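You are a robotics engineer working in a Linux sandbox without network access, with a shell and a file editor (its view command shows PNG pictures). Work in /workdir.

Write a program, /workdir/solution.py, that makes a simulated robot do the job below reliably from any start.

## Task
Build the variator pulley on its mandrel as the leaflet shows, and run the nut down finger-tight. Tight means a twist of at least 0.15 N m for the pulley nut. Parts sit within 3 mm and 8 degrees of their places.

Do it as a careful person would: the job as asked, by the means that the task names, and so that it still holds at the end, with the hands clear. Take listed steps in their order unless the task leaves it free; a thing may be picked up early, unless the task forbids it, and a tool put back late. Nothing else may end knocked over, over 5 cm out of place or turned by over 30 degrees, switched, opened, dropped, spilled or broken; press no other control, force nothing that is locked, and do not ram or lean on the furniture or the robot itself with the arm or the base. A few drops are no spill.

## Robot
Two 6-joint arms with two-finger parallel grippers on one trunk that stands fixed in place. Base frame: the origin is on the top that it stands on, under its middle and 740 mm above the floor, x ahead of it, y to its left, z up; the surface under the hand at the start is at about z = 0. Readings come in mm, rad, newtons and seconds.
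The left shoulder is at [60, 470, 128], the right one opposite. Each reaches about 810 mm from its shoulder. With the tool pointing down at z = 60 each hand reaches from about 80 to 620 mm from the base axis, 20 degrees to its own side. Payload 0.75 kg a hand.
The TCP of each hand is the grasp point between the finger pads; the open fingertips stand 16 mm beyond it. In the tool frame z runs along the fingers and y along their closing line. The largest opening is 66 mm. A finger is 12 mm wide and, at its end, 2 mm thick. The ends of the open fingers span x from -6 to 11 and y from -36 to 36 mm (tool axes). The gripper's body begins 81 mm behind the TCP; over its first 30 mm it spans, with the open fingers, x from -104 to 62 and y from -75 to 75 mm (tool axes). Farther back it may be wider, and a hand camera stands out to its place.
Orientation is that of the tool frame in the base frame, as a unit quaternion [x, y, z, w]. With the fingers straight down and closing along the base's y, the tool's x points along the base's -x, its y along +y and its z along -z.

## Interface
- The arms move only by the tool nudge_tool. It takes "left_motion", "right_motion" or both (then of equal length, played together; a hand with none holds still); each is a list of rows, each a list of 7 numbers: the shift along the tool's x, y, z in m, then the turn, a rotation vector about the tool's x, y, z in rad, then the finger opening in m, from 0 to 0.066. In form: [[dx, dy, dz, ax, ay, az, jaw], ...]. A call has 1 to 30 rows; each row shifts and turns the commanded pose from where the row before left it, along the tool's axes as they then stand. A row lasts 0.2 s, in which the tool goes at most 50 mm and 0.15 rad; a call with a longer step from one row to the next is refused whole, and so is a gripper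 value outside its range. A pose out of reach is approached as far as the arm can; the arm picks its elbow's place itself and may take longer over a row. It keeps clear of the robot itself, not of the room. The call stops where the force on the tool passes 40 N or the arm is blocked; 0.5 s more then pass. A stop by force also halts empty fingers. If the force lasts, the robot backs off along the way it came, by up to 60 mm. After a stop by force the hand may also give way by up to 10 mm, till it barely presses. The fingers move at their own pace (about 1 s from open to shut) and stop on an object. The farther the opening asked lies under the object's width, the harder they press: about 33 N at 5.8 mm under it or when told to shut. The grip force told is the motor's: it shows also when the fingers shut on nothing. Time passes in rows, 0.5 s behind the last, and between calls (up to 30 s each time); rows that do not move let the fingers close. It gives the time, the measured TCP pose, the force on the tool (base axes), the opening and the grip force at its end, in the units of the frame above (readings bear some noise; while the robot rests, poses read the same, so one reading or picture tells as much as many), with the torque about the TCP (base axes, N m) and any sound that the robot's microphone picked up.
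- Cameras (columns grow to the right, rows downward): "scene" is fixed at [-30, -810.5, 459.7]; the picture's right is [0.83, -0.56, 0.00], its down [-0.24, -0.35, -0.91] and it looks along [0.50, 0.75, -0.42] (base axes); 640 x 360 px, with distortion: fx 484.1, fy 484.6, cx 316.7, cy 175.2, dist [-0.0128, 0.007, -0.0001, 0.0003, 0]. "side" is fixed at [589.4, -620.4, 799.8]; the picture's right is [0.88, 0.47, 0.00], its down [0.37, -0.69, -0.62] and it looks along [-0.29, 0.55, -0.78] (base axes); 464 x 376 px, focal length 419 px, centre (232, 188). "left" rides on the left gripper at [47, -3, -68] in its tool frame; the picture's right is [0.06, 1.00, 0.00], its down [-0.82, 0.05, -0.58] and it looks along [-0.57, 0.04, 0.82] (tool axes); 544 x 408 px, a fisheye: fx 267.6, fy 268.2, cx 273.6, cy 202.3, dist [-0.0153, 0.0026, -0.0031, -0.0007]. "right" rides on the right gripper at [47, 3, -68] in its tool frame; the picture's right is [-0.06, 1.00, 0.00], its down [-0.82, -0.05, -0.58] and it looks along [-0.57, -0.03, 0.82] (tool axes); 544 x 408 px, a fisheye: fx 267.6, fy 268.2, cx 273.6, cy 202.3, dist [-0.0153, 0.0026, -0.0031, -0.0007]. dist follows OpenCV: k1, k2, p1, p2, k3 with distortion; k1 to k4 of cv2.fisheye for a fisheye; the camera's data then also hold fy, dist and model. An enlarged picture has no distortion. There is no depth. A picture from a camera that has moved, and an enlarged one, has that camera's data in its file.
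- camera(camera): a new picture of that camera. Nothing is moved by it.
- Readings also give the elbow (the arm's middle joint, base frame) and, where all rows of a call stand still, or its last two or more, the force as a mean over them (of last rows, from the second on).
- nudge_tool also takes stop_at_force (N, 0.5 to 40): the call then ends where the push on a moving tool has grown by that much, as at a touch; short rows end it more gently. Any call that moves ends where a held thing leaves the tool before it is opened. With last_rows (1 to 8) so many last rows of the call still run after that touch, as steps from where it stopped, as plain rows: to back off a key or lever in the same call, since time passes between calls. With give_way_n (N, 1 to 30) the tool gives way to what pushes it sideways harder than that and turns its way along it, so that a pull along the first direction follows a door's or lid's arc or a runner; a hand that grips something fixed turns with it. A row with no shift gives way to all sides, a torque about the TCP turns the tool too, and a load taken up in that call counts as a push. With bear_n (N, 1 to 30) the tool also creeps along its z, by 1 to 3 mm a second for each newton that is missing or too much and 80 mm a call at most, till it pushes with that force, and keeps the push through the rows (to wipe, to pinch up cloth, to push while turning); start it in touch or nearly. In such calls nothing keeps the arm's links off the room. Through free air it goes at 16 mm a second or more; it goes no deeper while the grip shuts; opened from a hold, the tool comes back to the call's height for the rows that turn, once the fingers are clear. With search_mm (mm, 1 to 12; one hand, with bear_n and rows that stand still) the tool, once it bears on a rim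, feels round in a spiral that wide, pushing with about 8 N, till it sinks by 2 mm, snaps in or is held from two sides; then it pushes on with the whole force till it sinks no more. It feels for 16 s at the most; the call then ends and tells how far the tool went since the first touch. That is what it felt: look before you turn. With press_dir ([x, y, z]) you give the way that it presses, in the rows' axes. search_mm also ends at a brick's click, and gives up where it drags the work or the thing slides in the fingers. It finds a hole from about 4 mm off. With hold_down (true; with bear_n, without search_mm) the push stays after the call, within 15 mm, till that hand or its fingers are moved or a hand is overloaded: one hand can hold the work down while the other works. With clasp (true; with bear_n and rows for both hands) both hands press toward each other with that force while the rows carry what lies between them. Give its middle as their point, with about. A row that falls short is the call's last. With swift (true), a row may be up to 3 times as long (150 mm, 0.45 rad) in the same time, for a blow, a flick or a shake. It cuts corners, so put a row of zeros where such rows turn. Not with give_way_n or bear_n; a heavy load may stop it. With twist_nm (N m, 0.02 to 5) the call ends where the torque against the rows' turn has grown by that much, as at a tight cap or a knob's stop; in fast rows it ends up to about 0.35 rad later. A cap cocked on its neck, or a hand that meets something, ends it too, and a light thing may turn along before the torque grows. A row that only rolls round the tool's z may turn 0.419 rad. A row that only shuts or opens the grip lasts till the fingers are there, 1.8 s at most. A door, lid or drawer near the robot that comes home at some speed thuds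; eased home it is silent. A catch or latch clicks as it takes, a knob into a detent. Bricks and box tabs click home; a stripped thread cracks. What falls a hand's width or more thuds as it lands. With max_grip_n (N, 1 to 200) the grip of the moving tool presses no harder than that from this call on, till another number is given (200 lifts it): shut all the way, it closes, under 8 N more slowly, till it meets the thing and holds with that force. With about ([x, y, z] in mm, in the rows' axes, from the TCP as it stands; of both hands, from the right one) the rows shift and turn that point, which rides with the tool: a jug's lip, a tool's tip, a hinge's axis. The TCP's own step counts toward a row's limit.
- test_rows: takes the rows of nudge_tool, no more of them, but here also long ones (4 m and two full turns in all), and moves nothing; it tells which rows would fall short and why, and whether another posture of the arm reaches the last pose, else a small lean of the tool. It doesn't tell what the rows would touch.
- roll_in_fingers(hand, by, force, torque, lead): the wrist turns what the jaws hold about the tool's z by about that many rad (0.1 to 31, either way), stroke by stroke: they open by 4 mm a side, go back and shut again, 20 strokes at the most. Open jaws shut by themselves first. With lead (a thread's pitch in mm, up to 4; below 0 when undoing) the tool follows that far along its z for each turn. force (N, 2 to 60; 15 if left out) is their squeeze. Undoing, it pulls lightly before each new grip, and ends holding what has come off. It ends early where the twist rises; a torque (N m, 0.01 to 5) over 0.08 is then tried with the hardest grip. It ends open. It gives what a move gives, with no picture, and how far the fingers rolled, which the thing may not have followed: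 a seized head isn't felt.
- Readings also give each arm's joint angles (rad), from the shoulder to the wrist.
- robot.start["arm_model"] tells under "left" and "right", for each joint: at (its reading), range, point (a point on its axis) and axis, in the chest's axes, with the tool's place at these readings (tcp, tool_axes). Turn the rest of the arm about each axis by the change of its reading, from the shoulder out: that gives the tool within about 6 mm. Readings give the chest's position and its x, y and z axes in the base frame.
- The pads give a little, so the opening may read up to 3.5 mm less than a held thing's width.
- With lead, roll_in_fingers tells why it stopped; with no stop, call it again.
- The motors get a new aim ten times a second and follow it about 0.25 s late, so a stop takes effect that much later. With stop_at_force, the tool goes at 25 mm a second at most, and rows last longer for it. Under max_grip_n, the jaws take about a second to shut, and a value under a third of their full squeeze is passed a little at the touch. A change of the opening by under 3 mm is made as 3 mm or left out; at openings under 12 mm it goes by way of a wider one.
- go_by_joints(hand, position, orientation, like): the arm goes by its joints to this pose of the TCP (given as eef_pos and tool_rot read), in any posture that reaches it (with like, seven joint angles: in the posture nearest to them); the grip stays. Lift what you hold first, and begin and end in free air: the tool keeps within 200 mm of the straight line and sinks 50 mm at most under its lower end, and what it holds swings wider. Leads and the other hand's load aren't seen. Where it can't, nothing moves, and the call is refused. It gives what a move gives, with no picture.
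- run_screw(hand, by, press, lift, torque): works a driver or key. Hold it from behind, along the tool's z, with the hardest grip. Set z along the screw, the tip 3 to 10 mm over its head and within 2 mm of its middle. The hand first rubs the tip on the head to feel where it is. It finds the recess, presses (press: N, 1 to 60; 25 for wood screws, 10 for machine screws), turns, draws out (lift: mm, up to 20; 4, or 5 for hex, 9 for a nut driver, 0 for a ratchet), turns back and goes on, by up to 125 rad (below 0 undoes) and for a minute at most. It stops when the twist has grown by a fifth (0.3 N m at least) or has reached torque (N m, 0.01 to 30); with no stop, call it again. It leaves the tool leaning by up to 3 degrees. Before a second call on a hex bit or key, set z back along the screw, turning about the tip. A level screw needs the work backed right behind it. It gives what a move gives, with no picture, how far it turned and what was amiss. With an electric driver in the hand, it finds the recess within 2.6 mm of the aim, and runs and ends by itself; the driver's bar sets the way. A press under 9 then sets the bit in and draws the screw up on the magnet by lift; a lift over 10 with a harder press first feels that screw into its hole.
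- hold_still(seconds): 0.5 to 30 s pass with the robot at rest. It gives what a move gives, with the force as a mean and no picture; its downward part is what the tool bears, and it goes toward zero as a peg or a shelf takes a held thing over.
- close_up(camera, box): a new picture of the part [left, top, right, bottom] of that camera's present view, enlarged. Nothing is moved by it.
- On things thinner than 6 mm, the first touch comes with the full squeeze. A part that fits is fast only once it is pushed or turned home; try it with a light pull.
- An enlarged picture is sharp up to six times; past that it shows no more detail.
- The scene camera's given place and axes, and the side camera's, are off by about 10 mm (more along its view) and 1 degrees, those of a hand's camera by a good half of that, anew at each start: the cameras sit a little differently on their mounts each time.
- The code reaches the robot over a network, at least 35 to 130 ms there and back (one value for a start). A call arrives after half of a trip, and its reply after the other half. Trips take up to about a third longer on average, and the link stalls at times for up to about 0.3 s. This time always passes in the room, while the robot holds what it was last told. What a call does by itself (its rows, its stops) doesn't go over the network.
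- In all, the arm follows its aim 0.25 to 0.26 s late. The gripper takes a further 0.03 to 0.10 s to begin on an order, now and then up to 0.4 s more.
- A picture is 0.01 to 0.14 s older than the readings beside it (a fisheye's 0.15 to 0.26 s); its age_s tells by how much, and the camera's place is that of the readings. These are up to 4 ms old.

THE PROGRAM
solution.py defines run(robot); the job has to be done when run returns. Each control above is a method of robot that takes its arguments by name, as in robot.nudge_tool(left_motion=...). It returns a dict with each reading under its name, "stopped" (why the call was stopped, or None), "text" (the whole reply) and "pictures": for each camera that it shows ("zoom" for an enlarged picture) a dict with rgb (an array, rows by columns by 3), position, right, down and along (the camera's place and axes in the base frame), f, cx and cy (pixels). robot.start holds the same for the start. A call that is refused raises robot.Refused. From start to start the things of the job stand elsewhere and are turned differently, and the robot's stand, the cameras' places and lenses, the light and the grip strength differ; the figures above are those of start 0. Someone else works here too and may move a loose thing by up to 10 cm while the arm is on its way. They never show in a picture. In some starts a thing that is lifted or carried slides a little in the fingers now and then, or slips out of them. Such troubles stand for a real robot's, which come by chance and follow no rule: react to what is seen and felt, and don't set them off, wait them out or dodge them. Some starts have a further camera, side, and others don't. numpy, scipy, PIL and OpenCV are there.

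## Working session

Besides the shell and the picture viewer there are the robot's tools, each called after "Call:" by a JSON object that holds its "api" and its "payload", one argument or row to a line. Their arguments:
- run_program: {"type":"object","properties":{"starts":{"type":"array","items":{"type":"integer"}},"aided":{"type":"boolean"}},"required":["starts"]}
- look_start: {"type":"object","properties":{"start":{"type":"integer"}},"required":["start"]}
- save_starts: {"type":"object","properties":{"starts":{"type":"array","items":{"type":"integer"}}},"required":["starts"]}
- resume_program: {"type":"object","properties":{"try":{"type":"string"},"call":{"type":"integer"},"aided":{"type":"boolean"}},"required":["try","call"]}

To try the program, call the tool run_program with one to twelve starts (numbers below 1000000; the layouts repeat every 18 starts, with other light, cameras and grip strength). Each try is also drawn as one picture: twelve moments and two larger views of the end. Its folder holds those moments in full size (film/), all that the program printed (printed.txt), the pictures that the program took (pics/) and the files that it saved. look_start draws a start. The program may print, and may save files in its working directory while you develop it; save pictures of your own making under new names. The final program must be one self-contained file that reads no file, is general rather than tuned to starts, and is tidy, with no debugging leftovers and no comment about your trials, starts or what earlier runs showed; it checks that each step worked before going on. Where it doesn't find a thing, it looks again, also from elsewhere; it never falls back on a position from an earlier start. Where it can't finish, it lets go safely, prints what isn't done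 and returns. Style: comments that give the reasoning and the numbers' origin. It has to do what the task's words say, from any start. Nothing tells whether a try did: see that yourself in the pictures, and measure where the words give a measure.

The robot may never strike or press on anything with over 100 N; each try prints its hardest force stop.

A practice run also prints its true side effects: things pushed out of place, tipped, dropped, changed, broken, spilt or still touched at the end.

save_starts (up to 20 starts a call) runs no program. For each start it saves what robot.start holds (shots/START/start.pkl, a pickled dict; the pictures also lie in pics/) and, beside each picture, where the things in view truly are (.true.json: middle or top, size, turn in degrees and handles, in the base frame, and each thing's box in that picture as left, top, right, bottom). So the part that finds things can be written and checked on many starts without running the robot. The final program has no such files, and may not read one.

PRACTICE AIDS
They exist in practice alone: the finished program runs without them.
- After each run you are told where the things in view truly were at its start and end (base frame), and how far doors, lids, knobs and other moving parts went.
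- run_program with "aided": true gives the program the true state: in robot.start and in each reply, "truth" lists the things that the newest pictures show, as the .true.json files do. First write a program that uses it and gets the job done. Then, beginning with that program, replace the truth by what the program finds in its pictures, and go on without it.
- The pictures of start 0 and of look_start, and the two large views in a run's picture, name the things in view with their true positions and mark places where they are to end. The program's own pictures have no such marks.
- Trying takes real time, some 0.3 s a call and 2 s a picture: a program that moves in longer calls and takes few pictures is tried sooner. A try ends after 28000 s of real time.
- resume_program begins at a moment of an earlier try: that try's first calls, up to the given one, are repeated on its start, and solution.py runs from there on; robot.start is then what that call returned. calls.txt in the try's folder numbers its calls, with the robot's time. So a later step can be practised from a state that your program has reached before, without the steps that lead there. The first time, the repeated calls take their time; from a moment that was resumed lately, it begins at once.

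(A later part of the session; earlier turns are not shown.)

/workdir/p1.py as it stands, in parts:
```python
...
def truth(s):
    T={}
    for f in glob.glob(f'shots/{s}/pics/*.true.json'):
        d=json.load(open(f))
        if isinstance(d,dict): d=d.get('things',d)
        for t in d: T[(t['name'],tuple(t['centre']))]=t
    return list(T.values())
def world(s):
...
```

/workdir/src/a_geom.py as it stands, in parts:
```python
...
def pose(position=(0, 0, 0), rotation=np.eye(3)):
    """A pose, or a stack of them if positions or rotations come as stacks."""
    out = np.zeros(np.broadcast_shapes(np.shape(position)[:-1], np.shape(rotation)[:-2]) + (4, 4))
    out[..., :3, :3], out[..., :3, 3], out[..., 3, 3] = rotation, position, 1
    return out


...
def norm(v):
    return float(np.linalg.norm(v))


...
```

```bash
cd /workdir && cat src/k_stack.py src/m_nut.py x1.py dev.py ed.py mk.sh
```

```text
# --------------------------------------------------------------------------
# The pulley on its mandrel.
# --------------------------------------------------------------------------

class Seat:
    """A place in the stack's frame, and how far above it a part that comes down first meets something."""

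    def __init__(self, kind, placement, entry):
        self.kind, self.pose, self.entry = kind, placement, entry


PLATE_Z = SEAT_Z + BUSH_HEIGHT
WASHER_Z = PLATE_Z + PLATE_HEIGHT
TIGHT_Z = WASHER_Z + WASHER_HEIGHT      # the nut's foot when it is run down
THREAD_Z = 98.2                         # and when it rests on the start of the thread
SEATS = ([Seat(BUSH, pose(Z * SEAT_Z), TIP_Z - SEAT_Z), Seat(FACE, pose(Z * SEAT_Z), BUSH_HEIGHT)]
         # A roller lies across its channel, at the inner end of the slope.
         + [Seat(ROLLER, turned(Z * a * DEG) @ pose((26.8, 0, SEAT_Z + 23.4), spin(X, 90 * DEG)), 9) for a in range(30, 360, 60)]
         + [Seat(PLATE, pose(Z * PLATE_Z), TIP_Z - PLATE_Z)]
         + [Seat(GUIDE, turned(Z * a * DEG) @ pose((37.1, 0, SEAT_Z + 25.5)), 12.5) for a in range(0, 360, 120)]
         + [Seat(WASHER, pose(Z * WASHER_Z), TIP_Z - WASHER_Z), Seat(NUT, pose(Z * THREAD_Z), TIP_Z - THREAD_Z)])


class Stack:
    """Its frame stands at the mandrel's foot, with x toward a rib of the sliding face."""

    def __init__(self, room):
        self.room = room
        # As the leaflet draws it, and ahead by the 3 degrees that tightening the nut drags the pulley round.
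        self.frame = room.mandrel.pose @ turned(Z * -87 * DEG)

    @property
    def middle(self):
        return apply(self.frame, Z * 70)

    def empty_seats(self, kind=None):
        return [seat for seat in SEATS if kind in (None, seat.kind) and all(part.seat is not seat for part in self.room.parts)]

    def model(self, without=None):
        """Rollers, guides and the nut have play, so they only hide things; their edges would mislead."""
        shape = Shape().add(POST, np.eye(4))
        for part in self.room.built():
            if part is not without:
                shape.add(part.kind.shape, part.in_frame, edges=part.kind not in (ROLLER, GUIDE, NUT))
        return Kind('stack', 1, shape, [Z], 3)

    def put(self, part, seat, in_frame):
        part.seat, part.in_frame, part.pose = seat, in_frame, self.frame @ in_frame

    def look(self, hand):
        return hand.look(self.middle, 62)

    def locate(self, view, height, hiding=NOTHING, without=None):
        """Set the frame by a picture, so that it is right at that height for the hand that took it."""
        turns = (0, -5, 5, -10, 10, -20, 20) if set(self.room.built(FACE)) - {without} else (0,)
        point, model = apply(self.frame, Z * height), self.model(without)
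        fit = best_fits(view, model, [self.frame @ turned(Z * a * DEG) for a in turns],
                        [10, 10, 5, 0.4, 0.4, 6], 12, hiding, keep=2, frame=pose(point))[0]
        say('  stack', round(fit.match, 2), round(fit.support), apply(fit.pose, Z * height) - point, difference(fit.pose, self.frame)[3:] / DEG)  # DBG
        keep('stack', view, [(model.shape, fit.pose)])  # DBG
        if fit.match < 0.5:
            raise Setback('the mandrel does not look as it should')
        self.frame = upright(apply(fit.pose, Z * height) - Z * height, heading(fit.pose[:, 0]))
        self.room.mandrel.pose[:3, 3] = self.frame[:3, 3]
        for part in self.room.built():
            part.pose = self.frame @ part.in_frame

    def inspect(self, view, part, spread, steps=(np.eye(4),)):
        """Fit a part against the rest, from where it should be or from such steps off it. The pose is told in the frame."""
        dump('inspect', view, self, part)  # DBG
        self.locate(view, part.middle[2])
        hiding = apply(self.frame, self.model(without=part).shape.triangles)
        scale = view.scale(part.middle)
        fit = max((fit_edges([Sight(view, part.kind.shape, hiding)], part.pose @ step, spread, pose(part.middle),
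                             reaches=(2.5 * scale, 1.7 * scale, scale, 3, 2)) for step in steps), key=lambda fit: fit.match)
        keep('seated', view, [(part.kind.shape, fit.pose), (self.model(without=part).shape, self.frame)])  # DBG
        # An empty channel or notch has much the same edges as a full one, but not its colour.
        coloured = view.coloured(part.kind, fit.pose, hiding)
        say('   colour', round(coloured, 2))  # DBG
        fit = fit._replace(match=fit.match * (coloured > LEAST_COLOUR))
        return fit._replace(pose=inv(self.frame) @ part.kind.equivalent(fit.pose, part.pose))

    def confirms(self, view, part):
        """Whether a picture shows a part in its seat.

        One picture tells little about depth. The post or a rib holds a part sideways, so
        what is off is taken to be its height; only a roller could be off sideways instead.
        """
        kind, seat = part.kind, part.seat.pose
        fit = self.inspect(view, part, [1.5, 1.5, 0.2, 1.5, 1.5, 2] if kind is ROLLER else [0.4, 0.4, 3, 3, 3, 4])
        there = kind.equivalent(fit.pose, seat)
        shift, tilt = kind.mismatch(there, seat)[0], angle_between(there[:3, 2], seat[:3, 2])
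        # The plate's notches have to stand over the ribs as closely as the guides' tapered ends ask.
        yaw = abs(heading(there[:, 0])) if kind is PLATE else 0
        say('  SEATED', kind.name, round(fit.match, 2), round(fit.support), round(shift, 1), round(tilt / DEG, 1), difference(there, seat) / [1, 1, 1, DEG, DEG, DEG])  # DBG
        good = fit.match > 0.63 and fit.support > 45 and shift < 3.2 and tilt < 7 * DEG and yaw < 2.2 * DEG
        if good and kind in (PLATE, NUT):
            self.put(part, part.seat, upright(seat[:3, 3], heading(there[:, 0])))
        return good

    def adopt(self, view, kind):
        """Take in a missing part if a picture shows it in an empty seat."""
        for seat in self.empty_seats(kind):
            part = Part(kind, self.frame @ seat.pose)
            self.put(part, seat, seat.pose)
            self.room.parts.append(part)
            with contextlib.suppress(Setback):
                if self.confirms(view, part):
                    return True
            self.room.parts.remove(part)
        return False

    def perches(self, kind):
        """Where a part may have come to rest on the pulley: caught on the post, or lying on top."""
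        ring = apply(self.frame, [polar(33, a * DEG) for a in range(30, 360, 60)])
        seat = self.empty_seats(kind)[0]
        foot = seat.pose[2, 3]
        on_post = [] if kind in (ROLLER, GUIDE) else apply(self.frame, Z * np.arange(foot, foot + seat.entry + 4, 8)[:, None])
        return [*on_post, *(ring + Z * self.room.heights().under(ring)[:, None])]


# --------------------------------------------------------------------------
# Running the nut down, in strokes of the hand's last joint.
# --------------------------------------------------------------------------

PITCH = 1.25            # of the M12 fine thread
STROKE = 240 * DEG      # four flats; it fits the joint's range wherever the flats stand
SEATED_TWIST = 0.12     # N m that end a fast stroke; the twist rises by as much again before the hand stands
TIGHT_TWIST = 0.27      # N m over the joint's friction: well above the 0.15 asked, as it is read to about 0.05
LEAST_TWIST = 0.18      # will do where a weak grip is pried open before that
LOOSE_GRIP = 30         # mm; the fingers pass the nut's corners by 4 mm a side


class NutRunner:
    def __init__(self, hands, stack):
        self.hands, self.stack = hands, stack
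        self.hand = self.tool = None
        self.frictions = [0.05]     # the torque that is read at the end of free strokes
        self.stage, self.twist = self.run_down, 0.0

    @property
    def nut(self):
        return self.stack.room.built(NUT)[0]

    @property
    def gap(self):
        """Between the nut and the washer."""
        return self.nut.in_frame[2, 3] - TIGHT_Z

    def measure(self, hand):
        """See how high the nut stands and where its flats are."""
        steps = [upright(Z * z, a * DEG) for z in (0, -2, 2) for a in (0, -20, 20)]
        fit = self.stack.inspect(self.stack.look(hand), self.nut, [0.4, 0.4, 3, 1, 1, 15], steps)
        say('  NUT', round(fit.match, 2), round(fit.support), round(self.gap, 2), fit.pose[:3, 3] - Z * TIGHT_Z, difference(fit.pose, self.nut.in_frame)[3:] / DEG)  # DBG
        if fit.match < 0.55:
            raise Setback('it cannot be made out')
        self.stack.put(self.nut, self.nut.seat, upright(Z * fit.pose[2, 3], heading(fit.pose[:, 0])))

    def on_flats(self, hand, roll):
        """The tool's pose on the pair of flats for which the last joint is nearest to that angle."""
        return min(self.nut.pose @ NUT.symmetries @ NUT.grips[0],
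                   key=lambda tool: abs(hand.chain.reaching(tool)[ROLL] - roll))

    @contextlib.contextmanager
    def gripped(self, roll):
        """Hold the nut, with the last joint near that angle, and let go of it whatever happens."""
        hand = self.hand = min(self.hands, key=lambda hand: (hand.chain.strain(raised(self.on_flats(hand, 0), 10)),
                                                             norm(self.nut.middle - hand.chain.shoulder)))
        hand.opening = LOOSE_GRIP
        hand.travel(raised(self.on_flats(hand, roll), 26))
        self.measure(hand)
        tool = self.on_flats(hand, roll)
        hand.creep(raised(tool, 4), 0.8)
        if hand.sink(tool, 0) > 3:
            raise Setback('the fingers met something')
        try:
            hand.set_fingers(0)
            say('  nut grip', hand.read('grip_width'), hand.read('finger_force'), (hand.tool - tool)[:3, 3])  # DBG
            if not hand.holds(NUT.widths[0]):
                raise Setback('the fingers missed it')
            self.tool, before = raised(tool, hand.height_over(tool)), hand.q[ROLL]
            yield hand
            angle = hand.q[ROLL] - before
            drop = min(PITCH * angle / (2 * math.pi), max(self.gap, 0))
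            self.stack.put(self.nut, self.nut.seat, self.nut.in_frame @ upright(-Z * drop, -angle))
        finally:
            stopped = hand.reply['stopped']
            hand.set_fingers(LOOSE_GRIP)
            if stopped:
                hand.resynchronise()

    def turn(self, angles, push=0, **options):
        """Take the hand along the thread, clockwise by these angles from where it took hold."""
        path = [raised(turned(-Z * a, self.nut.middle) @ self.tool, -push - PITCH * a / (2 * math.pi)) for a in angles]
        free = self.hand.follow([self.hand.chain.reaching(tool) for tool in path], learn=False, **options)
        say('  turn', round(angles[-1] / DEG), round(difference(self.tool, self.hand.tool)[5] / DEG), (self.hand.reply['stopped'] or '')[:70], (self.hand.tool - path[-1])[:3, 3], self.hand.read('grip_width'), self.hand.read('contact_force'), self.hand.read('wrist_torque'))  # DBG
        return free

    def run_down(self):
        """One fast stroke; at half the speed when the nut is about to seat. A push of 3 mm, some 5 N, starts the thread."""
        with self.gripped(-STROKE / 2) as hand:
            stroke = STROKE if self.gap > 1.2 else STROKE / 2
            if self.turn(np.linspace(0, stroke, 31)[1:], 3 * (self.gap > THREAD_Z - TIGHT_Z - 1.5), twist_nm=SEATED_TWIST):
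                self.frictions.append(hand.read('wrist_torque')[2])
            else:
                self.stage = self.tighten

    def tighten(self):
        """Turn on in small steps till the twist is there, or till the flats begin to pry the fingers open."""
        with self.gripped(-STROKE / 4) as hand:
            width, friction, twists = hand.read('grip_width'), np.clip(np.median(self.frictions), 0, 0.15), [0, 0]
            for angle in np.arange(4, 90, 4) * DEG:
                if not self.turn([angle], rest=3):
                    break
                twists.append(hand.read('wrist_torque')[2] - friction)
                if np.mean(twists[-2:]) > TIGHT_TWIST or hand.read('grip_width') > width + 0.5:
                    break
        self.twist = np.convolve(twists, [0.5, 0.5]).max()
        say('  TWIST', round(self.twist, 2), friction, round(self.gap, 2))  # DBG
        if self.twist > LEAST_TWIST:
            self.stage = self.back_off if self.gap > 1.5 else None
        elif self.twist < SEATED_TWIST:
            self.stage = self.run_down

    def back_off(self):
        """The nut binds before it is down: undo a stroke, to start afresh."""
        with self.gripped(STROKE / 2):
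            self.turn(np.linspace(0, -STROKE, 31)[1:], twist_nm=2 * TIGHT_TWIST)
        self.stage = self.run_down


import pickle,time,sys
np.set_printoptions(precision=2,suppress=True,linewidth=200)
OUT=open('out.txt','w'); KEPT=[0]
def say(*a): print(*a,file=OUT,flush=True)
def keep(name,view,items):
    im=cv2.resize(view.rgb,None,fx=1.5,fy=1.5,interpolation=cv2.INTER_CUBIC); raw=im.copy()
    for k,(shape,T) in enumerate(items):
        hid=np.concatenate([NOTHING]+[apply(t,s.triangles) for s,t in items if s is not shape])
        for u in (view.pixels(view.edge_samples(shape,T,hid)[0])+.5)*1.5-.5: cv2.circle(im,(int(round(u[0])),int(round(u[1]))),1,[(0,255,255),(255,0,255)][k%2],-1)
    KEPT[0]+=1; cv2.imwrite('k%03d_%s.jpg'%(KEPT[0],name),im[...,::-1]); print('    [k%03d]'%KEPT[0],file=OUT)
DUMPED=[0]
def dump(name,view,stack,part):
    DUMPED[0]+=1
    pickle.dump(dict(jpg=cv2.imencode('.png',view.rgb)[1],lens=view.lens.__dict__,camera=view.camera,table=view.table,blockers=view.blockers,frame=stack.frame,
        members=[(p.kind.name,p.in_frame,p is part) for p in sorted(stack.room.built(),key=lambda p:SEATS.index(p.seat))]),open('d%03d_%s.pkl'%(DUMPED[0],name),'wb'))
ARMLOG=[]
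def dump_hold(view,hand,kind,tips,expected):
    DUMPED[0]+=1
    pickle.dump(dict(jpg=cv2.imencode('.png',view.rgb)[1],lens=view.lens.__dict__,camera=view.camera,table=view.table,blockers=view.blockers,kind=kind.name,tips=tips,expected=expected,tool=hand.tool,grip=hand.grip,part=id(hand.load)),open('d%03d_hold.pkl'%DUMPED[0],'wb'))
import glob,json,pickle,os
for _f in sorted(glob.glob('/workdir/src/[a-y]_*.py')): exec(compile(open(_f).read(),_f,'exec'))
from PIL import Image
np.set_printoptions(precision=2,suppress=True,linewidth=200)
def pic(f):
    d=json.load(open(f[:-4]+'.json')); d['rgb']=np.array(Image.open(f).convert('RGB')); return d
def draw(view,items,scale=1,color=(0,255,255),im=None):
    if im is None: im=cv2.resize(view.rgb,None,fx=scale,fy=scale,interpolation=cv2.INTER_CUBIC)
    for shape,T in items:
        hid=np.concatenate([np.zeros((0,3,3))]+[apply(t,s.triangles) for s,t in items if s is not shape])
        p,t=view.edge_samples(shape,T,hid)
        for u in (view.pixels(p)+.5)*scale-.5:
            cv2.circle(im,(int(round(u[0])),int(round(u[1]))),0 if scale<2 else 1,color,-1)
    return im
def tile(ims,cols,out):
    h=max(i.shape[0] for i in ims);w=max(i.shape[1] for i in ims);rows=-(-len(ims)//cols)
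    M=np.zeros((rows*h,cols*w,3),np.uint8)
    for k,i in enumerate(ims): M[k//cols*h:k//cols*h+i.shape[0],k%cols*w:k%cols*w+i.shape[1]]=i
    Image.fromarray(M).save(out)
def shapefit(make,par,free,views,poses,reaches,group=None,verbose=True):
    """fit shape parameters + one object pose per group of views"""
    par=dict(par); poses=[p.copy() for p in poses]; group=group or list(range(len(views)))
    for reach in reaches:
        sh=make(**par); shs=[]
        for k in free:
            shs.append(make(**{**par,k:par[k]+1e-4}))
        n=len(free)+6*len(poses); H=np.eye(n)*1e-3; g=np.zeros(n); rows=[]
        for v,gi in zip(views,group):
            T=poses[gi]; eye=apply(inv(T),v.eye)
            P,Tn=sh.samples(eye); seen=v.sees(apply(T,P),apply(T,sh.triangles))
            P,Tn=P[seen],Tn[seen]; W=apply(T,P)
            px,nr=v.edge_normals(W,Tn@T[:3,:3].T)
            off,st=v.find_edges(px,nr,reach)
            J=np.zeros((len(P),n))
            for j,s2 in enumerate(shs):
                P2=s2.samples(eye)[0]
                if len(P2)!=len(seen): P2=2*sh.samples(eye)[0]-make(**{**par,free[j]:par[free[j]]-1e-4}).samples(eye)[0]
                J[:,j]=np.sum((v.pixels(apply(T,P2[seen]))-px)*nr,1)/1e-4
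            for j in range(6):
                d=np.zeros(6);d[j]=1e-4
                J[:,len(free)+6*gi+j]=np.sum((v.pixels(apply(displaced(T,d),P))-px)*nr,1)/1e-4
            rows.append((J,off,st))
        J,off,st=[np.vstack(a) for a in zip(*rows)]
        x=np.zeros(n); damp=np.r_[np.full(len(free),.05),np.tile([.01,.01,.01,100,100,100],len(poses))]
        for sp in [reach/2,reach/2,reach/3,reach/3,reach/4,reach/4]:
            sp=max(sp,.7)
            w=edge_weights(off-(J@x)[:,None],st,sp); ws=w.sum(1)
            x=np.linalg.solve(J.T@(J*ws[:,None])/sp**2+np.diag(damp),J.T@(w*off).sum(1)/sp**2)
        for j,k in enumerate(free): par[k]+=x[j]
        poses=[displaced(T,x[len(free)+6*i:][:6]) for i,T in enumerate(poses)]
    C=np.linalg.inv(J.T@(J*ws[:,None])/sp**2+np.diag(damp))
    if verbose: print('match',ws.mean().round(2),'rms',np.sqrt((w*(off-(J@x)[:,None])**2).sum()/w.sum()).round(2),{k:(round(float(par[k]),2),round(float(C[j,j]**.5),2)) for j,k in enumerate(free)})
    return par,poses
def pnp(view,pts,px,T):
    from scipy.optimize import least_squares
    r=least_squares(lambda x:np.r_[(view.pixels(apply(displaced(T,x),pts))-px).ravel(),x[3:]*10],np.zeros(6)); return displaced(T,r.x)
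COL=[(220,0,0),(0,140,0),(0,0,230),(200,140,0),(160,0,160),(0,160,160),(0,0,0)]
def plot(series,title='',size=(400,300),lines=False,xl=None,yl=None):
    W,H=size; im=np.full((H,W,3),255,np.uint8); A=np.vstack([np.c_[x,y] for x,y in series])
    lo,hi=A.min(0),A.max(0)
    if xl: lo[0],hi[0]=xl
    if yl: lo[1],hi[1]=yl
    sp=np.maximum(hi-lo,1e-9); lo=lo-.05*sp; sp=sp*1.1
    f=lambda x,y:(int((x-lo[0])/sp[0]*W),int(H-(y-lo[1])/sp[1]*H))
    for k in (0,1):
        st=10**np.floor(np.log10(sp[k]/4)); st*= 1 if sp[k]/st<12 else 2 if sp[k]/st<24 else 5
        for v in np.arange(np.ceil(lo[k]/st),(lo[k]+sp[k])/st)*st:
            c=(150,)*3 if abs(v)<1e-9 else (225,)*3
            if k==0: u=f(v,0)[0]; cv2.line(im,(u,0),(u,H),c); cv2.putText(im,'%g'%v,(u+2,H-3),0,.35,(0,0,0))
            else: u=f(0,v)[1]; cv2.line(im,(0,u),(W,u),c); cv2.putText(im,'%g'%v,(2,u-2),0,.35,(0,0,0))
    for i,(x,y) in enumerate(series):
        P=[f(a,b) for a,b in zip(x,y)]
        for p in P: cv2.circle(im,p,2,COL[i%7],-1)
        if lines: cv2.polylines(im,[np.int32(P)],False,COL[i%7])
    cv2.putText(im,title,(40,14),0,.5,(0,0,0)); return im
def say(*a): print(*a)
def keep(*a): pass
def dump(*a): pass
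def dump_hold(*a): pass
ARMLOG=[]
def unpack(d):
    v=View.__new__(View); rgb=cv2.imdecode(d['jpg'],1); v.lens=Lens.__new__(Lens); v.lens.__dict__=d['lens']; v.camera=d['camera']; v.rgb=rgb
    v.tone = cv2.GaussianBlur(np.sqrt(np.float32(rgb) + 4), (0, 0), 0.8); v.blockers=d['blockers']; v.maps={}; v.table=d.get('table',np.zeros(3)); return v
KIND={k.name:k for k in KINDS+[MANDREL,LEAFLET]}
Fit.__module__='dev'
import sys
def sub(f,a,b,n=1):
    p='/workdir/src/'+f; s=open(p).read()
    assert s.count(a)>=1, (f,'missing',a[:60])
    assert n==0 or s.count(a)==n, (f,s.count(a),a[:60])
    open(p,'w').write(s.replace(a,b))
#!/bin/bash
cd /workdir; cat src/[a-y]_*.py "$@" > solution.py
```

```bash
cd /workdir && cat mont.py; cd runs/026_start45; OMP_NUM_THREADS=1 python ../../mont.py /workdir/v/m.png 3 0.5 k059_hover.jpg k060_hold.jpg k064_seated.jpg k065_hover.jpg k068_hover.jpg k069_hover.jpg; cd ../026_start30; ls k* | tail -8
```

```text
import sys
from PIL import Image, ImageDraw
def mont(files,out,cols=2,scale=1.0,label=True):
    ims=[Image.open(f).convert('RGB') for f in files]
    ims=[i.resize((int(i.width*scale),int(i.height*scale)),Image.LANCZOS) for i in ims]
    w=max(i.width for i in ims);h=max(i.height for i in ims)
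    rows=(len(ims)+cols-1)//cols
    M=Image.new('RGB',(w*cols,h*rows))
    for k,i in enumerate(ims):
        if label: ImageDraw.Draw(i).text((3,3),'/'.join(files[k].split('/')[-3:]),fill=(255,255,0))
        M.paste(i,((k%cols)*w,(k//cols)*h))
    M.save(out)
if __name__=='__main__':
    mont(sys.argv[4:],sys.argv[1],int(sys.argv[2]),float(sys.argv[3]))
k065_hold.jpg
k066_stack.jpg
k067_hold.jpg
k068_stack.jpg
k069_seated.jpg
k070_hover.jpg
k071_hold.jpg
k072_hold.jpg
```

View /workdir/v/m.png

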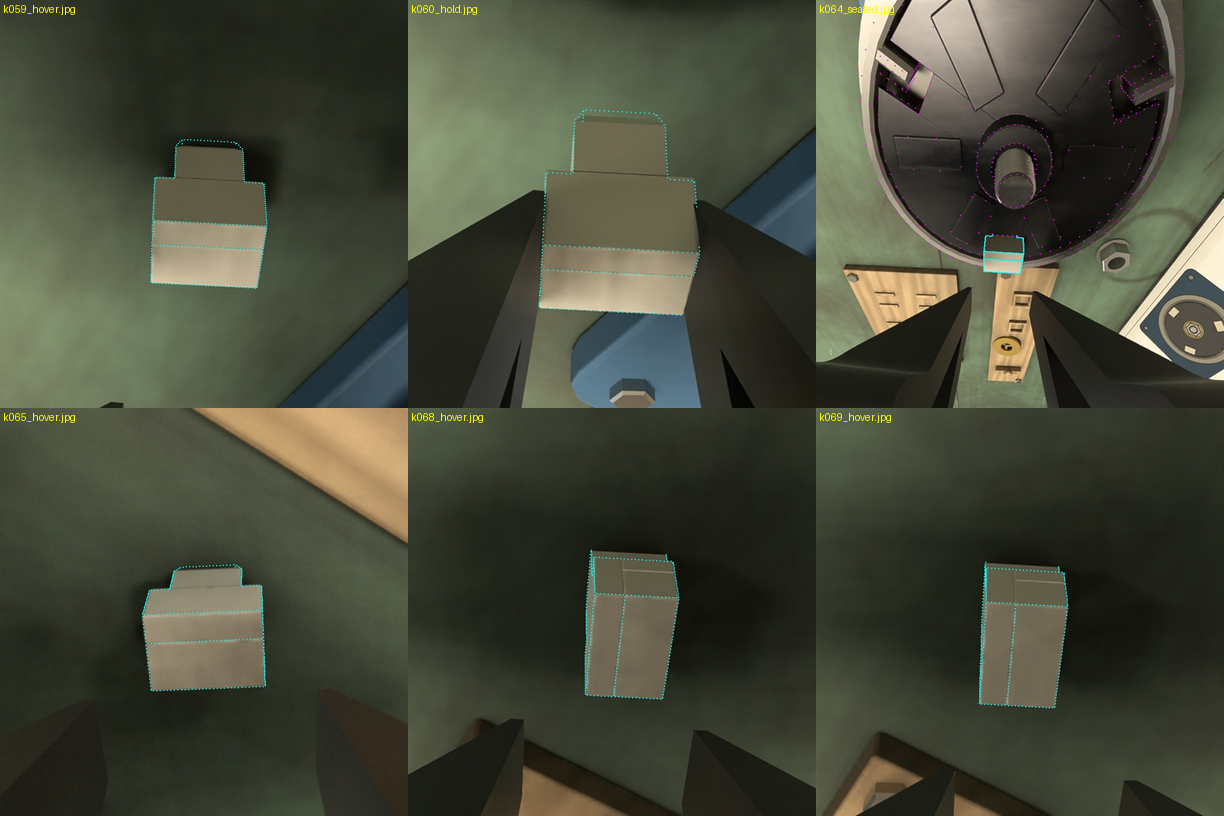

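```bash
cd /workdir/runs/026_start30; ls film | head -20; ls pics | tail -12; OMP_NUM_THREADS=1 python ../../mont.py /workdir/v/m.png 3 0.5 k070_hover.jpg k071_hold.jpg k072_hold.jpg pics/$(ls pics | grep png | tail -1) pics/$(ls pics | grep png | tail -2 | head -1) film/$(ls film | tail -1)
```

```text
00_0s.png
01_27s.png
02_55s.png
03_119s.png
04_169s.png
05_220s.png
06_285s.png
07_357s.png
08_445s.png
09_613s.png
10_783s.png
11_949s.png
488_left.json
488_left.png
490_zoom.json
490_zoom.png
495_left.json
495_left.png
497_zoom.json
497_zoom.png
501_left.json
501_left.png
503_zoom.json
503_zoom.png
```

View /workdir/v/m.png

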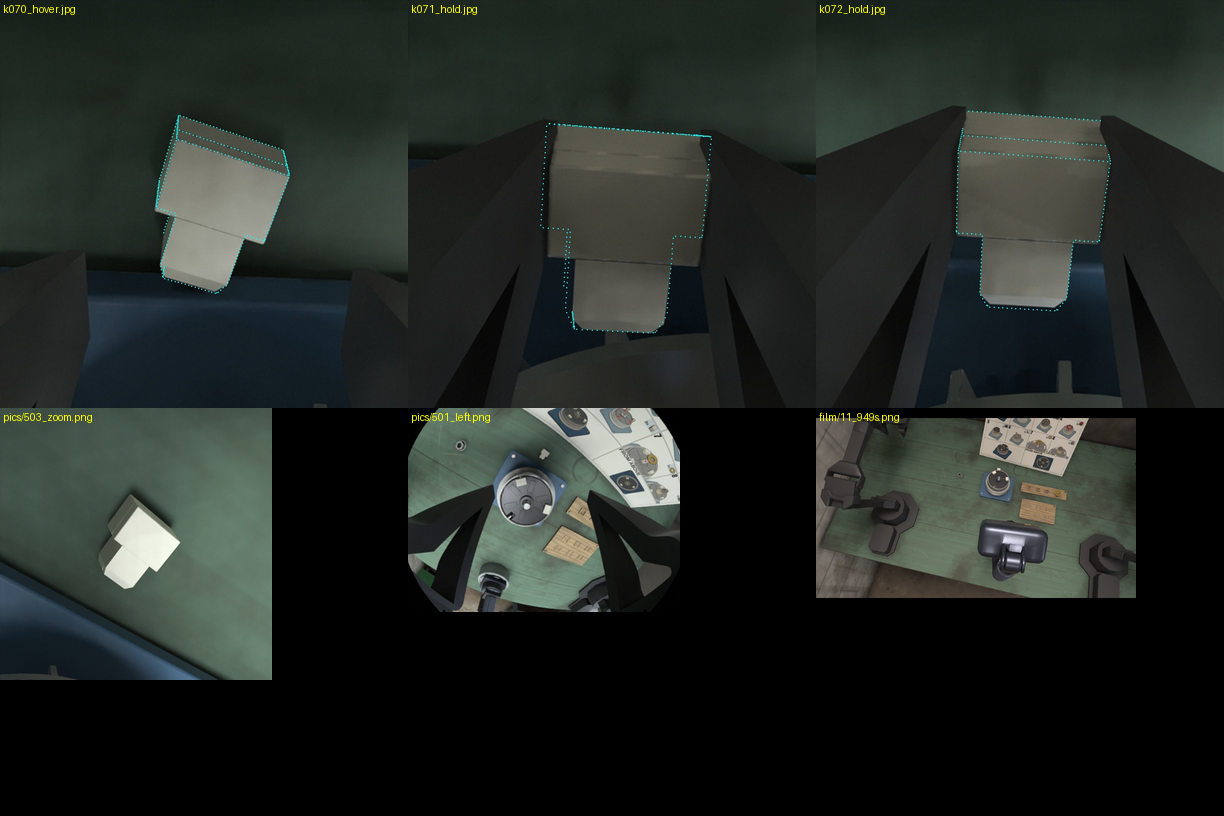

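View /workdir/runs/026_start30/film.png

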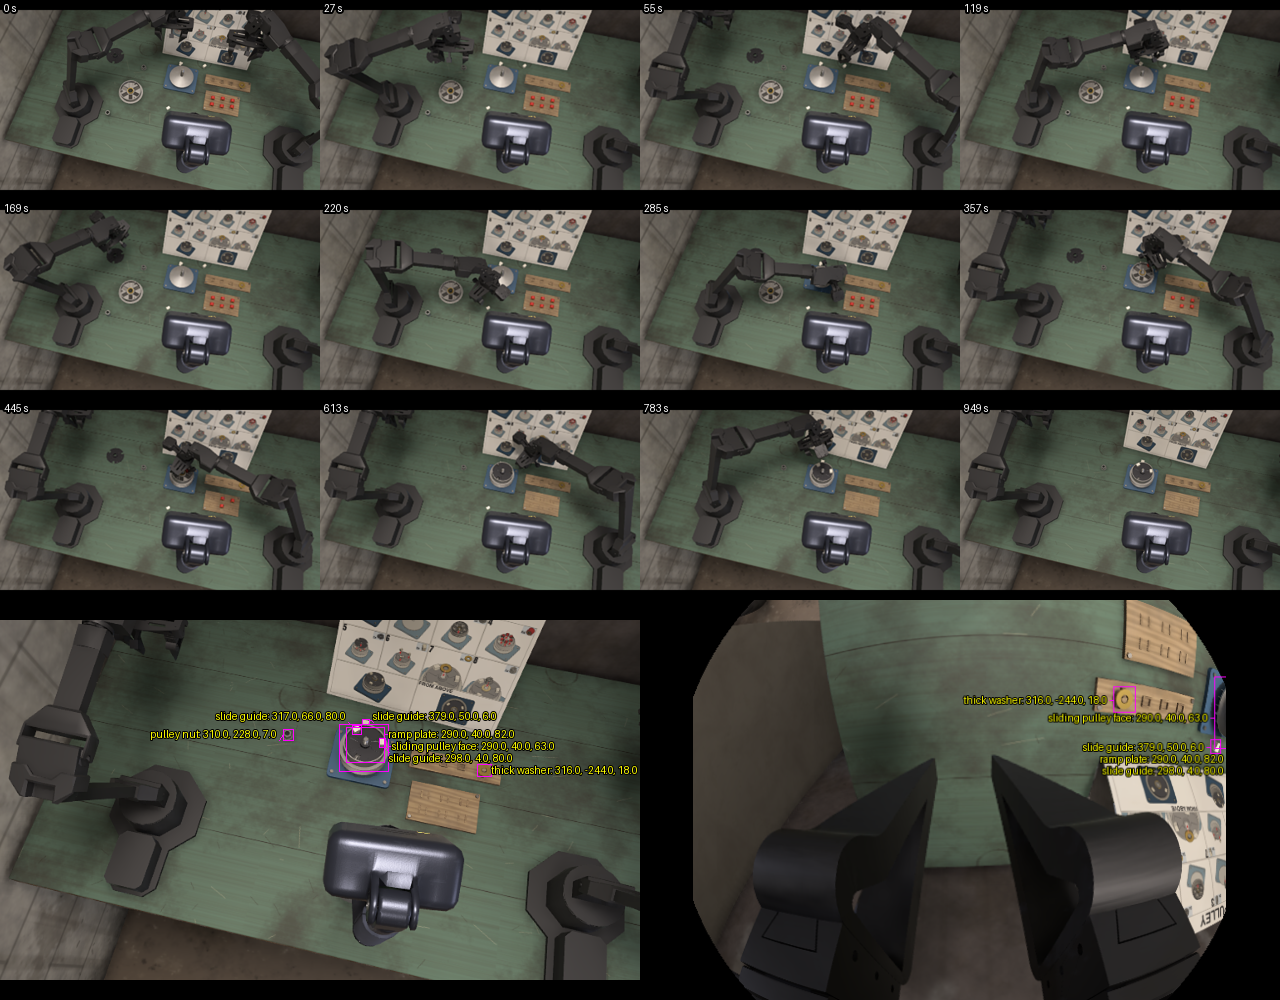

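```bash
cd /workdir && cat p1.py; cat mock.py; ls shots | head -30; cat v1.py
```

```text
from dev import *
import time,sys
NAME={'steel bush':BUSH,'sliding pulley face':FACE,'ramp plate':PLATE,'roller weight':ROLLER,'slide guide':GUIDE,'thick washer':WASHER,'pulley nut':NUT}
class H: pass
def truth(s):
    T={}
    for f in glob.glob(f'shots/{s}/pics/*.true.json'):
        d=json.load(open(f))
        if isinstance(d,dict): d=d.get('things',d)
        for t in d: T[(t['name'],tuple(t['centre']))]=t
    return list(T.values())
def world(s):
    st=pickle.load(open(f'shots/{s}/start.pkl','rb')); hands=[]
    for side in('left','right'):
        h=H(); h.side=side; h.chain=Chain(st,side); h.failures=[]; h.parked=False; hands.append(h)
    room=Room([h.chain for h in hands]); T=truth(s)
    R=np.array([t['centre'] for t in T if t['name']=='roller weight']); c=np.array([np.median(R[:,0]),R[:,1].mean(),0])
    c=np.round((c-(10,-15,0))/50)*50+(10,-15,0) if s!=0 else np.array([310,-315,0.]); c[0]=(np.round((np.mean(R[:,0])-10)/50))*50+10; m=c+(80,205,0); room.mandrel=Part(MANDREL,upright(m))
    def rect(x0,x1,y0,y1,z): room.ground[int(x0-CORNER[0]):int(x1-CORNER[0]),int(y0-CORNER[1]):int(y1-CORNER[1])]=z
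    rect(c[0]-45,c[0]+45,c[1]-78,c[1]+78,8); room.add_tray(upright(m+(27.5,-220,0))); rect(m[0]-65,m[0]+65,m[1]-75,m[1]+75,9.6); rect(620,840,-690,690,600)
    for t in T:
        p=np.array(t['centre'],float); g=p*(1,1,0)+Z*t['foot_top_z'][0]
        if t['name']=='leaflet': room.leaflet=Part(LEAFLET,upright(p*(1,1,0),(t['yaw']+90)*DEG)@pose(-X*96)); continue
        k=NAME[t['name']]
        if k is ROLLER: P=pose(p,spin(Z,AX)@spin(Y,-90*DEG))
        elif t['tilt'] in(90,180): 
            P=k.resting(-Z if t['tilt']==180 else X,g,7)[0]; P=turned(Z*(t['yaw']+90)*DEG,p)@P
        else: P=upright(g,t['yaw']*DEG)
        room.parts.append(Part(k,P))
    return hands,room
AX=0
if __name__=='__main__':
  for s in map(int,sys.argv[1:]):
    hands,room=world(s); stack=Stack(room); out=[]; t0=time.time(); tm=0
    for seat in SEATS:
        o=seat.kind.name.split()[-1]+':'
        for n in range(5):
            t1=time.time()
            plans=[Plan(hands,room,p,stack.frame@seat.pose,seat.entry) for p in room.loose(seat.kind)]
            G=[p.first_grip(False) for p in plans]
            if min(g[0] for g in G)>STOP_COST: plans=plans[:1] if n==0 else [p for p in plans if p.part is last]; G=[p.first_grip(True) for p in plans]
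            if min(g[0] for g in G)>3*STOP_COST: G+=[p.first_grip(True,k) for p in plans for k in SKEWS]
            cost,plan,h,P,g,sk=min(G,key=lambda g:g[0]); last=plan.part; o+='~%.0f'%sk.cost if sk.cost else ''
            if cost==np.inf: o+=' INF'; room.parts.remove(last); break
            k=seat.kind; h.hold=inv(k.grips[g]); h.grip=g; lean=lambda P:'%.0f'%(angle_between((P@k.grips[g])[:3,2],-Z)/DEG)
            D,fin=plan.destination(h,False); o+=f' {h.side[0]}{cost:.0f}[{lean(P)}>{lean(D)}]'; tm=max(tm,time.time()-t1)
            if fin: stack.put(last,seat,seat.pose); break
            last.pose=D; o+='(%.0f,%.0f)'%tuple(D[:2,3])
        out.append(o)
    print(s,'%.0fs/%.0f'%(time.time()-t0,tm),'  '.join(out),flush=True)
"""kinematic stand-in: checks code paths and planning only"""
import dev,p1,sys,time
from dev import *
class Refused(Exception): pass
class Robot:
    Refused=Refused
    def __init__(s,n):
        s.start=pickle.load(open(f'shots/{n}/start.pkl','rb')); s.r={k:v for k,v in s.start.items()}; s.ch={h:Chain(s.start,h) for h in('left','right')}
        s.cmd={}; s.calls=0; s.pics=0; s.grip={'left':66,'right':66}; s.r['stopped']=None; s.job=None
    def out(s,h,T):
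        c=s.ch[h]; q=c.inverse(T); assert np.isfinite(q).all() and c.allows(q,0),(h,q,T)
        if not hasattr(s,'q'): s.q={}
        old=s.q.get(h,q); d=q-old-BAND_MIDDLE; new=old+np.sign(d)*np.maximum(abs(d)-BAND_HALF,0) if h in s.q else q; s.q[h]=new
        T=c.forward(new); s.r=dict(s.r); s.r[h+'_eef_pos']=T[:3,3].tolist(); s.r[h+'_tool_rot']=Rotation.from_matrix(T[:3,:3]).as_quat().tolist()
        a=np.zeros(7); a[MOVING]=new*c.signs; s.r[h+'_joint angles']=a.tolist(); return s.r
    def go_by_joints(s,hand,position,orientation,like):
        s.cmd[hand]=pose(position,Rotation.from_quat(orientation).as_matrix()); return s.out(hand,s.cmd[hand])
    def nudge_tool(s,**k):
        s.calls+=1; h='left' if 'left_motion' in k else 'right'
        for r in k[h+'_motion']:
            r=np.array(r); assert norm(r[:3])<=.05 and norm(r[3:6])<=.15 and 0<=r[6]<=.066,r
            s.cmd[h]=s.cmd[h]@pose(r[:3]*1000,rot(r[3:6])); s.out(h,s.cmd[h]); s.r['t']+=.2
        s.r[h+'_grip_width']=r[6]*1000 if r[6]>0 else s.width; s.r['t']+=.5
        return s.r

    def close_up(s,camera,box):
        s.pics+=1; return {'pictures':{'zoom':dict(s.start['pictures'][camera])}}
    def camera(s,camera): return {'pictures':{camera:s.start['pictures'][camera]}}
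real=dev.best_fits
def fake(view,kind,guesses,*a,**k):
    if REAL: real(view,kind,guesses,*a,**k)
    return [Fit(guesses[0],.8,100)]
dev.best_fits=fake; dev.fit_edges0=dev.fit_edges
REAL='-r' in sys.argv
if not REAL: dev.fit_edges=lambda sights,start,*a,**k:Fit(start,.8,100)
if '-v' not in sys.argv: dev.say=lambda *a: print(*a) if a[0] in('SETBACK','NOT DONE') else None
Stack.confirms=lambda *a: True
def fm(self,hand): pass
NutRunner.measure=fm
_turn=NutRunner.turn
def turn(self,angles,push=0,**o):
    _turn(self,angles,push,**o); self.hand.reply[self.hand.side+'_wrist_torque']=[0,0,.4 if self.gap<.1 else .05]; return self.gap>.1 or 'twist_nm' not in o
NutRunner.turn=turn
for n in [int(a) for a in sys.argv[1:] if a[0]!='-']:
    R=Robot(n); t0=time.time()
    def survey(self):
        _,room=p1.world(n); self.room.__dict__.update(room.__dict__)
        for h in self.hands: h.park()
    Lookout.survey=survey
    ch=Job.choose
    def choose(self,seat,ch=ch):
        r=ch(self,seat); R.width=seat.kind.widths[r.grip]-2; return r
    Job.choose=choose
    dev.run(R); Job.choose=ch; print(n,'calls',R.calls,'pics',R.pics,'t',round(R.r['t']),'cpu',round(time.time()-t0),flush=True)
0
1
10
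11
12
13
14
15
16
17
2
3
4
5
6
7
8
9
import sys,dev,functools
from dev import *
@functools.cache
def table(run,side):
    out=[]
    for f in sorted(glob.glob(f'{run}/pics/0[123]*_{side}.png')):
        p=pic(f); v=View(p,stated_pose(p),np.zeros(3)); px=v.pixels(CELLS); seen=v.lens.shows(px)&(-unit(CELLS-v.eye)[...,2]>.5)
        t=v.tints(px)[seen]; out.append(np.median(t[t[:,0]<=np.percentile(t[:,0],35)],0))
    return np.median(out,0)
def side_of(v):
    A=fingers_shape(30).triangles.reshape(-1,3); B=v.blockers.reshape(-1,3)[:len(A)]
    R=Rotation.align_vectors(B-B.mean(0),A-A.mean(0))[0].as_matrix(); return 'left' if R[:,0]@v.camera[:3,0]>0 else 'right'
def view_of(d,f):
    v=unpack(d); v.table=table(os.path.dirname(f),side_of(v)); return v
def load(f):
    d=pickle.load(open(f,'rb')); v=view_of(d,f)
    room=Room([]); room.mandrel=Part(MANDREL,d['frame'].copy()); st=Stack(room); st.frame=d['frame']; me=None
    for i,(n,T,it) in enumerate(d['members']):
        p=Part(KIND[n],T); room.parts.append(p); st.put(p,SEATS[i],T)
        if it: me=p
    return v,st,me
if __name__=='__main__':
  for run in sys.argv[1:]:
    for f in sorted(glob.glob(f'runs/{run}/d*_inspect.pkl'))[:14]:
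        out=[]; dev.say=lambda *a: out.append(' '.join(map(str,a[1:5+(a[0]=='  SEATED')]))) if a[0]!='  stack' else None
        v,st,me=load(f)
        if me.kind is NUT: st.put(me,me.seat,upright(Z*THREAD_Z,heading(me.in_frame[:,0])))
        ok=st.confirms(v,me); s='%-5s '%ok+' '.join(out); out.clear()
        e=st.empty_seats()
        if e:
            p=Part(e[0].kind,e[0].pose); st.room.parts.append(p); st.put(p,e[0],e[0].pose)
            try: ok=st.confirms(v,p)
            except Setback as x: ok='SB'
            s='%-52s | NEG %-5s '%(s,ok)+' '.join(out)
        print(s,flush=True)
```

```bash
cd /workdir && cat > l1.py <<'E'
from p1 import *
for s in range(18):
    hands,room=world(s); m=room.mandrel.pose[:3,3]
    o=[]
    for t in truth(s):
        if t['name'] in('roller weight',): continue
        p=np.array(t['centre'],float)
        o.append('%s(%d,%d t%d r%d)'%(t['name'].split()[-1][:4],p[0],p[1],t['tilt'],norm((p-m)[:2])) if t['name']!='leaflet' else 'leaf(%d,%d y%d)'%(p[0],p[1],t['yaw']))
    print(s,m[:2],' '.join(sorted(o)))
E
OMP_NUM_THREADS=1 python l1.py
```

```text
0 [ 390. -110.] bush(361,151 t0 r262) face(159,35 t0 r272) guid(309,-392 t0 r293) guid(330,-139 t0 r66) guid(439,-263 t0 r160) leaf(623,-153 y-88) nut(217,-189 t0 r190) plat(429,235 t0 r347) wash(417,-394 t0 r285)
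1 [390. -60.] bush(213,307 t0 r407) face(213,-48 t0 r177) guid(131,-215 t0 r301) guid(283,-411 t0 r366) guid(348,52 t180 r119) leaf(576,-120 y-94) nut(504,149 t0 r238) plat(255,119 t0 r224) wash(417,-344 t0 r285)
2 [390.  40.] bush(361,169 t0 r132) face(195,172 t0 r235) guid(209,-155 t0 r266) guid(282,52 t0 r108) guid(473,-39 t0 r114) leaf(608,72 y-89) nut(243,360 t0 r352) plat(367,467 t0 r427) wash(417,-244 t0 r285)
3 [390. -10.] bush(248,340 t0 r377) face(212,101 t0 r209) guid(122,-200 t0 r328) guid(469,-87 t0 r110) guid(494,-238 t0 r250) leaf(601,6 y-92) nut(460,120 t0 r147) plat(496,344 t0 r369) wash(417,-294 t0 r285)
4 [240. -60.] bush(341,-57 t0 r101) face(226,158 t0 r218) guid(144,-128 t0 r117) guid(321,-257 t0 r213) guid(333,-330 t0 r285) leaf(489,-97 y-90) nut(344,-107 t0 r114) plat(248,351 t0 r411) wash(267,-344 t0 r285)
5 [340.  40.] bush(164,-11 t0 r183) face(201,183 t0 r199) guid(367,178 t0 r140) guid(406,205 t0 r177) guid(513,-269 t0 r354) leaf(584,40 y-90) nut(201,45 t0 r139) plat(435,355 t0 r329) wash(367,-244 t0 r285)
6 [290.  90.] bush(325,234 t0 r148) face(149,139 t0 r149) guid(225,-195 t0 r292) guid(323,155 t0 r72) guid(500,-202 t0 r359) leaf(508,91 y-96) nut(144,44 t0 r153) plat(399,389 t0 r318) wash(317,-194 t0 r285)
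7 [240.  90.] bush(332,207 t0 r148) face(208,309 t0 r221) guid(-45,-60 t0 r322) guid(106,79 t0 r134) guid(346,-212 t0 r320) leaf(471,30 y-89) nut(327,-40 t0 r156) plat(377,472 t0 r405) wash(267,-194 t0 r285)
8 [ 290. -110.] bush(179,185 t0 r315) face(231,80 t0 r198) guid(206,-35 t0 r112) guid(296,-199 t0 r89) guid(356,63 t0 r185) leaf(493,-75 y-89) nut(174,-99 t0 r116) plat(386,239 t0 r361) wash(317,-394 t0 r285)
9 [390.  40.] bush(291,364 t0 r338) face(253,140 t0 r169) guid(283,51 t0 r107) guid(421,139 t90 r103) guid(466,-152 t0 r206) leaf(627,2 y-91) nut(481,-59 t0 r134) plat(432,345 t0 r307) wash(410,-186 t13 r226)
10 [240.  90.] bush(141,44 t0 r109) face(211,287 t0 r199) guid(109,5 t0 r156) guid(295,-290 t0 r383) guid(336,130 t0 r104) leaf(484,90 y-90) nut(330,-36 t0 r154) plat(224,496 t0 r406) wash(271,-171 t0 r262)
11 [390. -60.] bush(215,68 t0 r216) face(146,242 t0 r388) guid(272,-55 t0 r118) guid(294,109 t0 r194) guid(367,78 t0 r139) leaf(636,-101 y-91) nut(442,54 t0 r125) plat(437,218 t0 r281) wash(420,-279 t11 r221)
12 [290.  40.] bush(45,324 t0 r375) face(169,254 t0 r245) guid(130,70 t0 r162) guid(367,57 t90 r78) guid(378,-58 t0 r131) leaf(504,-53 y-90) nut(310,228 t0 r189) plat(344,382 t0 r346) wash(316,-244 t0 r285)
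13 [290. -60.] bush(223,274 t0 r340) face(124,134 t0 r255) guid(372,-239 t0 r196) guid(383,-166 t0 r141) guid(492,-277 t0 r296) leaf(527,-19 y-86) nut(80,-41 t0 r210) plat(322,274 t0 r335) wash(311,-277 t10 r218)
14 [390. -60.] bush(294,68 t0 r160) face(174,168 t0 r314) guid(311,-398 t0 r347) guid(313,-139 t90 r110) guid(348,40 t0 r108) leaf(578,-73 y-89) nut(275,-143 t0 r141) plat(350,216 t0 r278) wash(411,-324 t0 r264)
15 [340.  90.] bush(126,262 t0 r274) face(325,406 t0 r316) guid(180,151 t0 r171) guid(396,-288 t0 r382) guid(476,-158 t0 r282) leaf(567,92 y-90) nut(194,59 t0 r149) plat(474,370 t0 r310) wash(364,-143 t0 r234)
16 [340.  40.] bush(402,442 t0 r406) face(187,54 t0 r153) guid(446,-258 t0 r316) guid(482,-145 t0 r233) guid(78,-144 t0 r320) leaf(564,115 y-94) nut(398,208 t0 r177) plat(262,322 t0 r292) wash(367,-244 t0 r285)
17 [290. -60.] bush(186,-75 t0 r105) face(341,120 t0 r187) guid(137,-65 t0 r153) guid(373,-357 t0 r308) guid(39,-115 t0 r256) leaf(532,-84 y-90) nut(303,240 t0 r300) plat(141,213 t0 r311) wash(321,-296 t0 r238)
```

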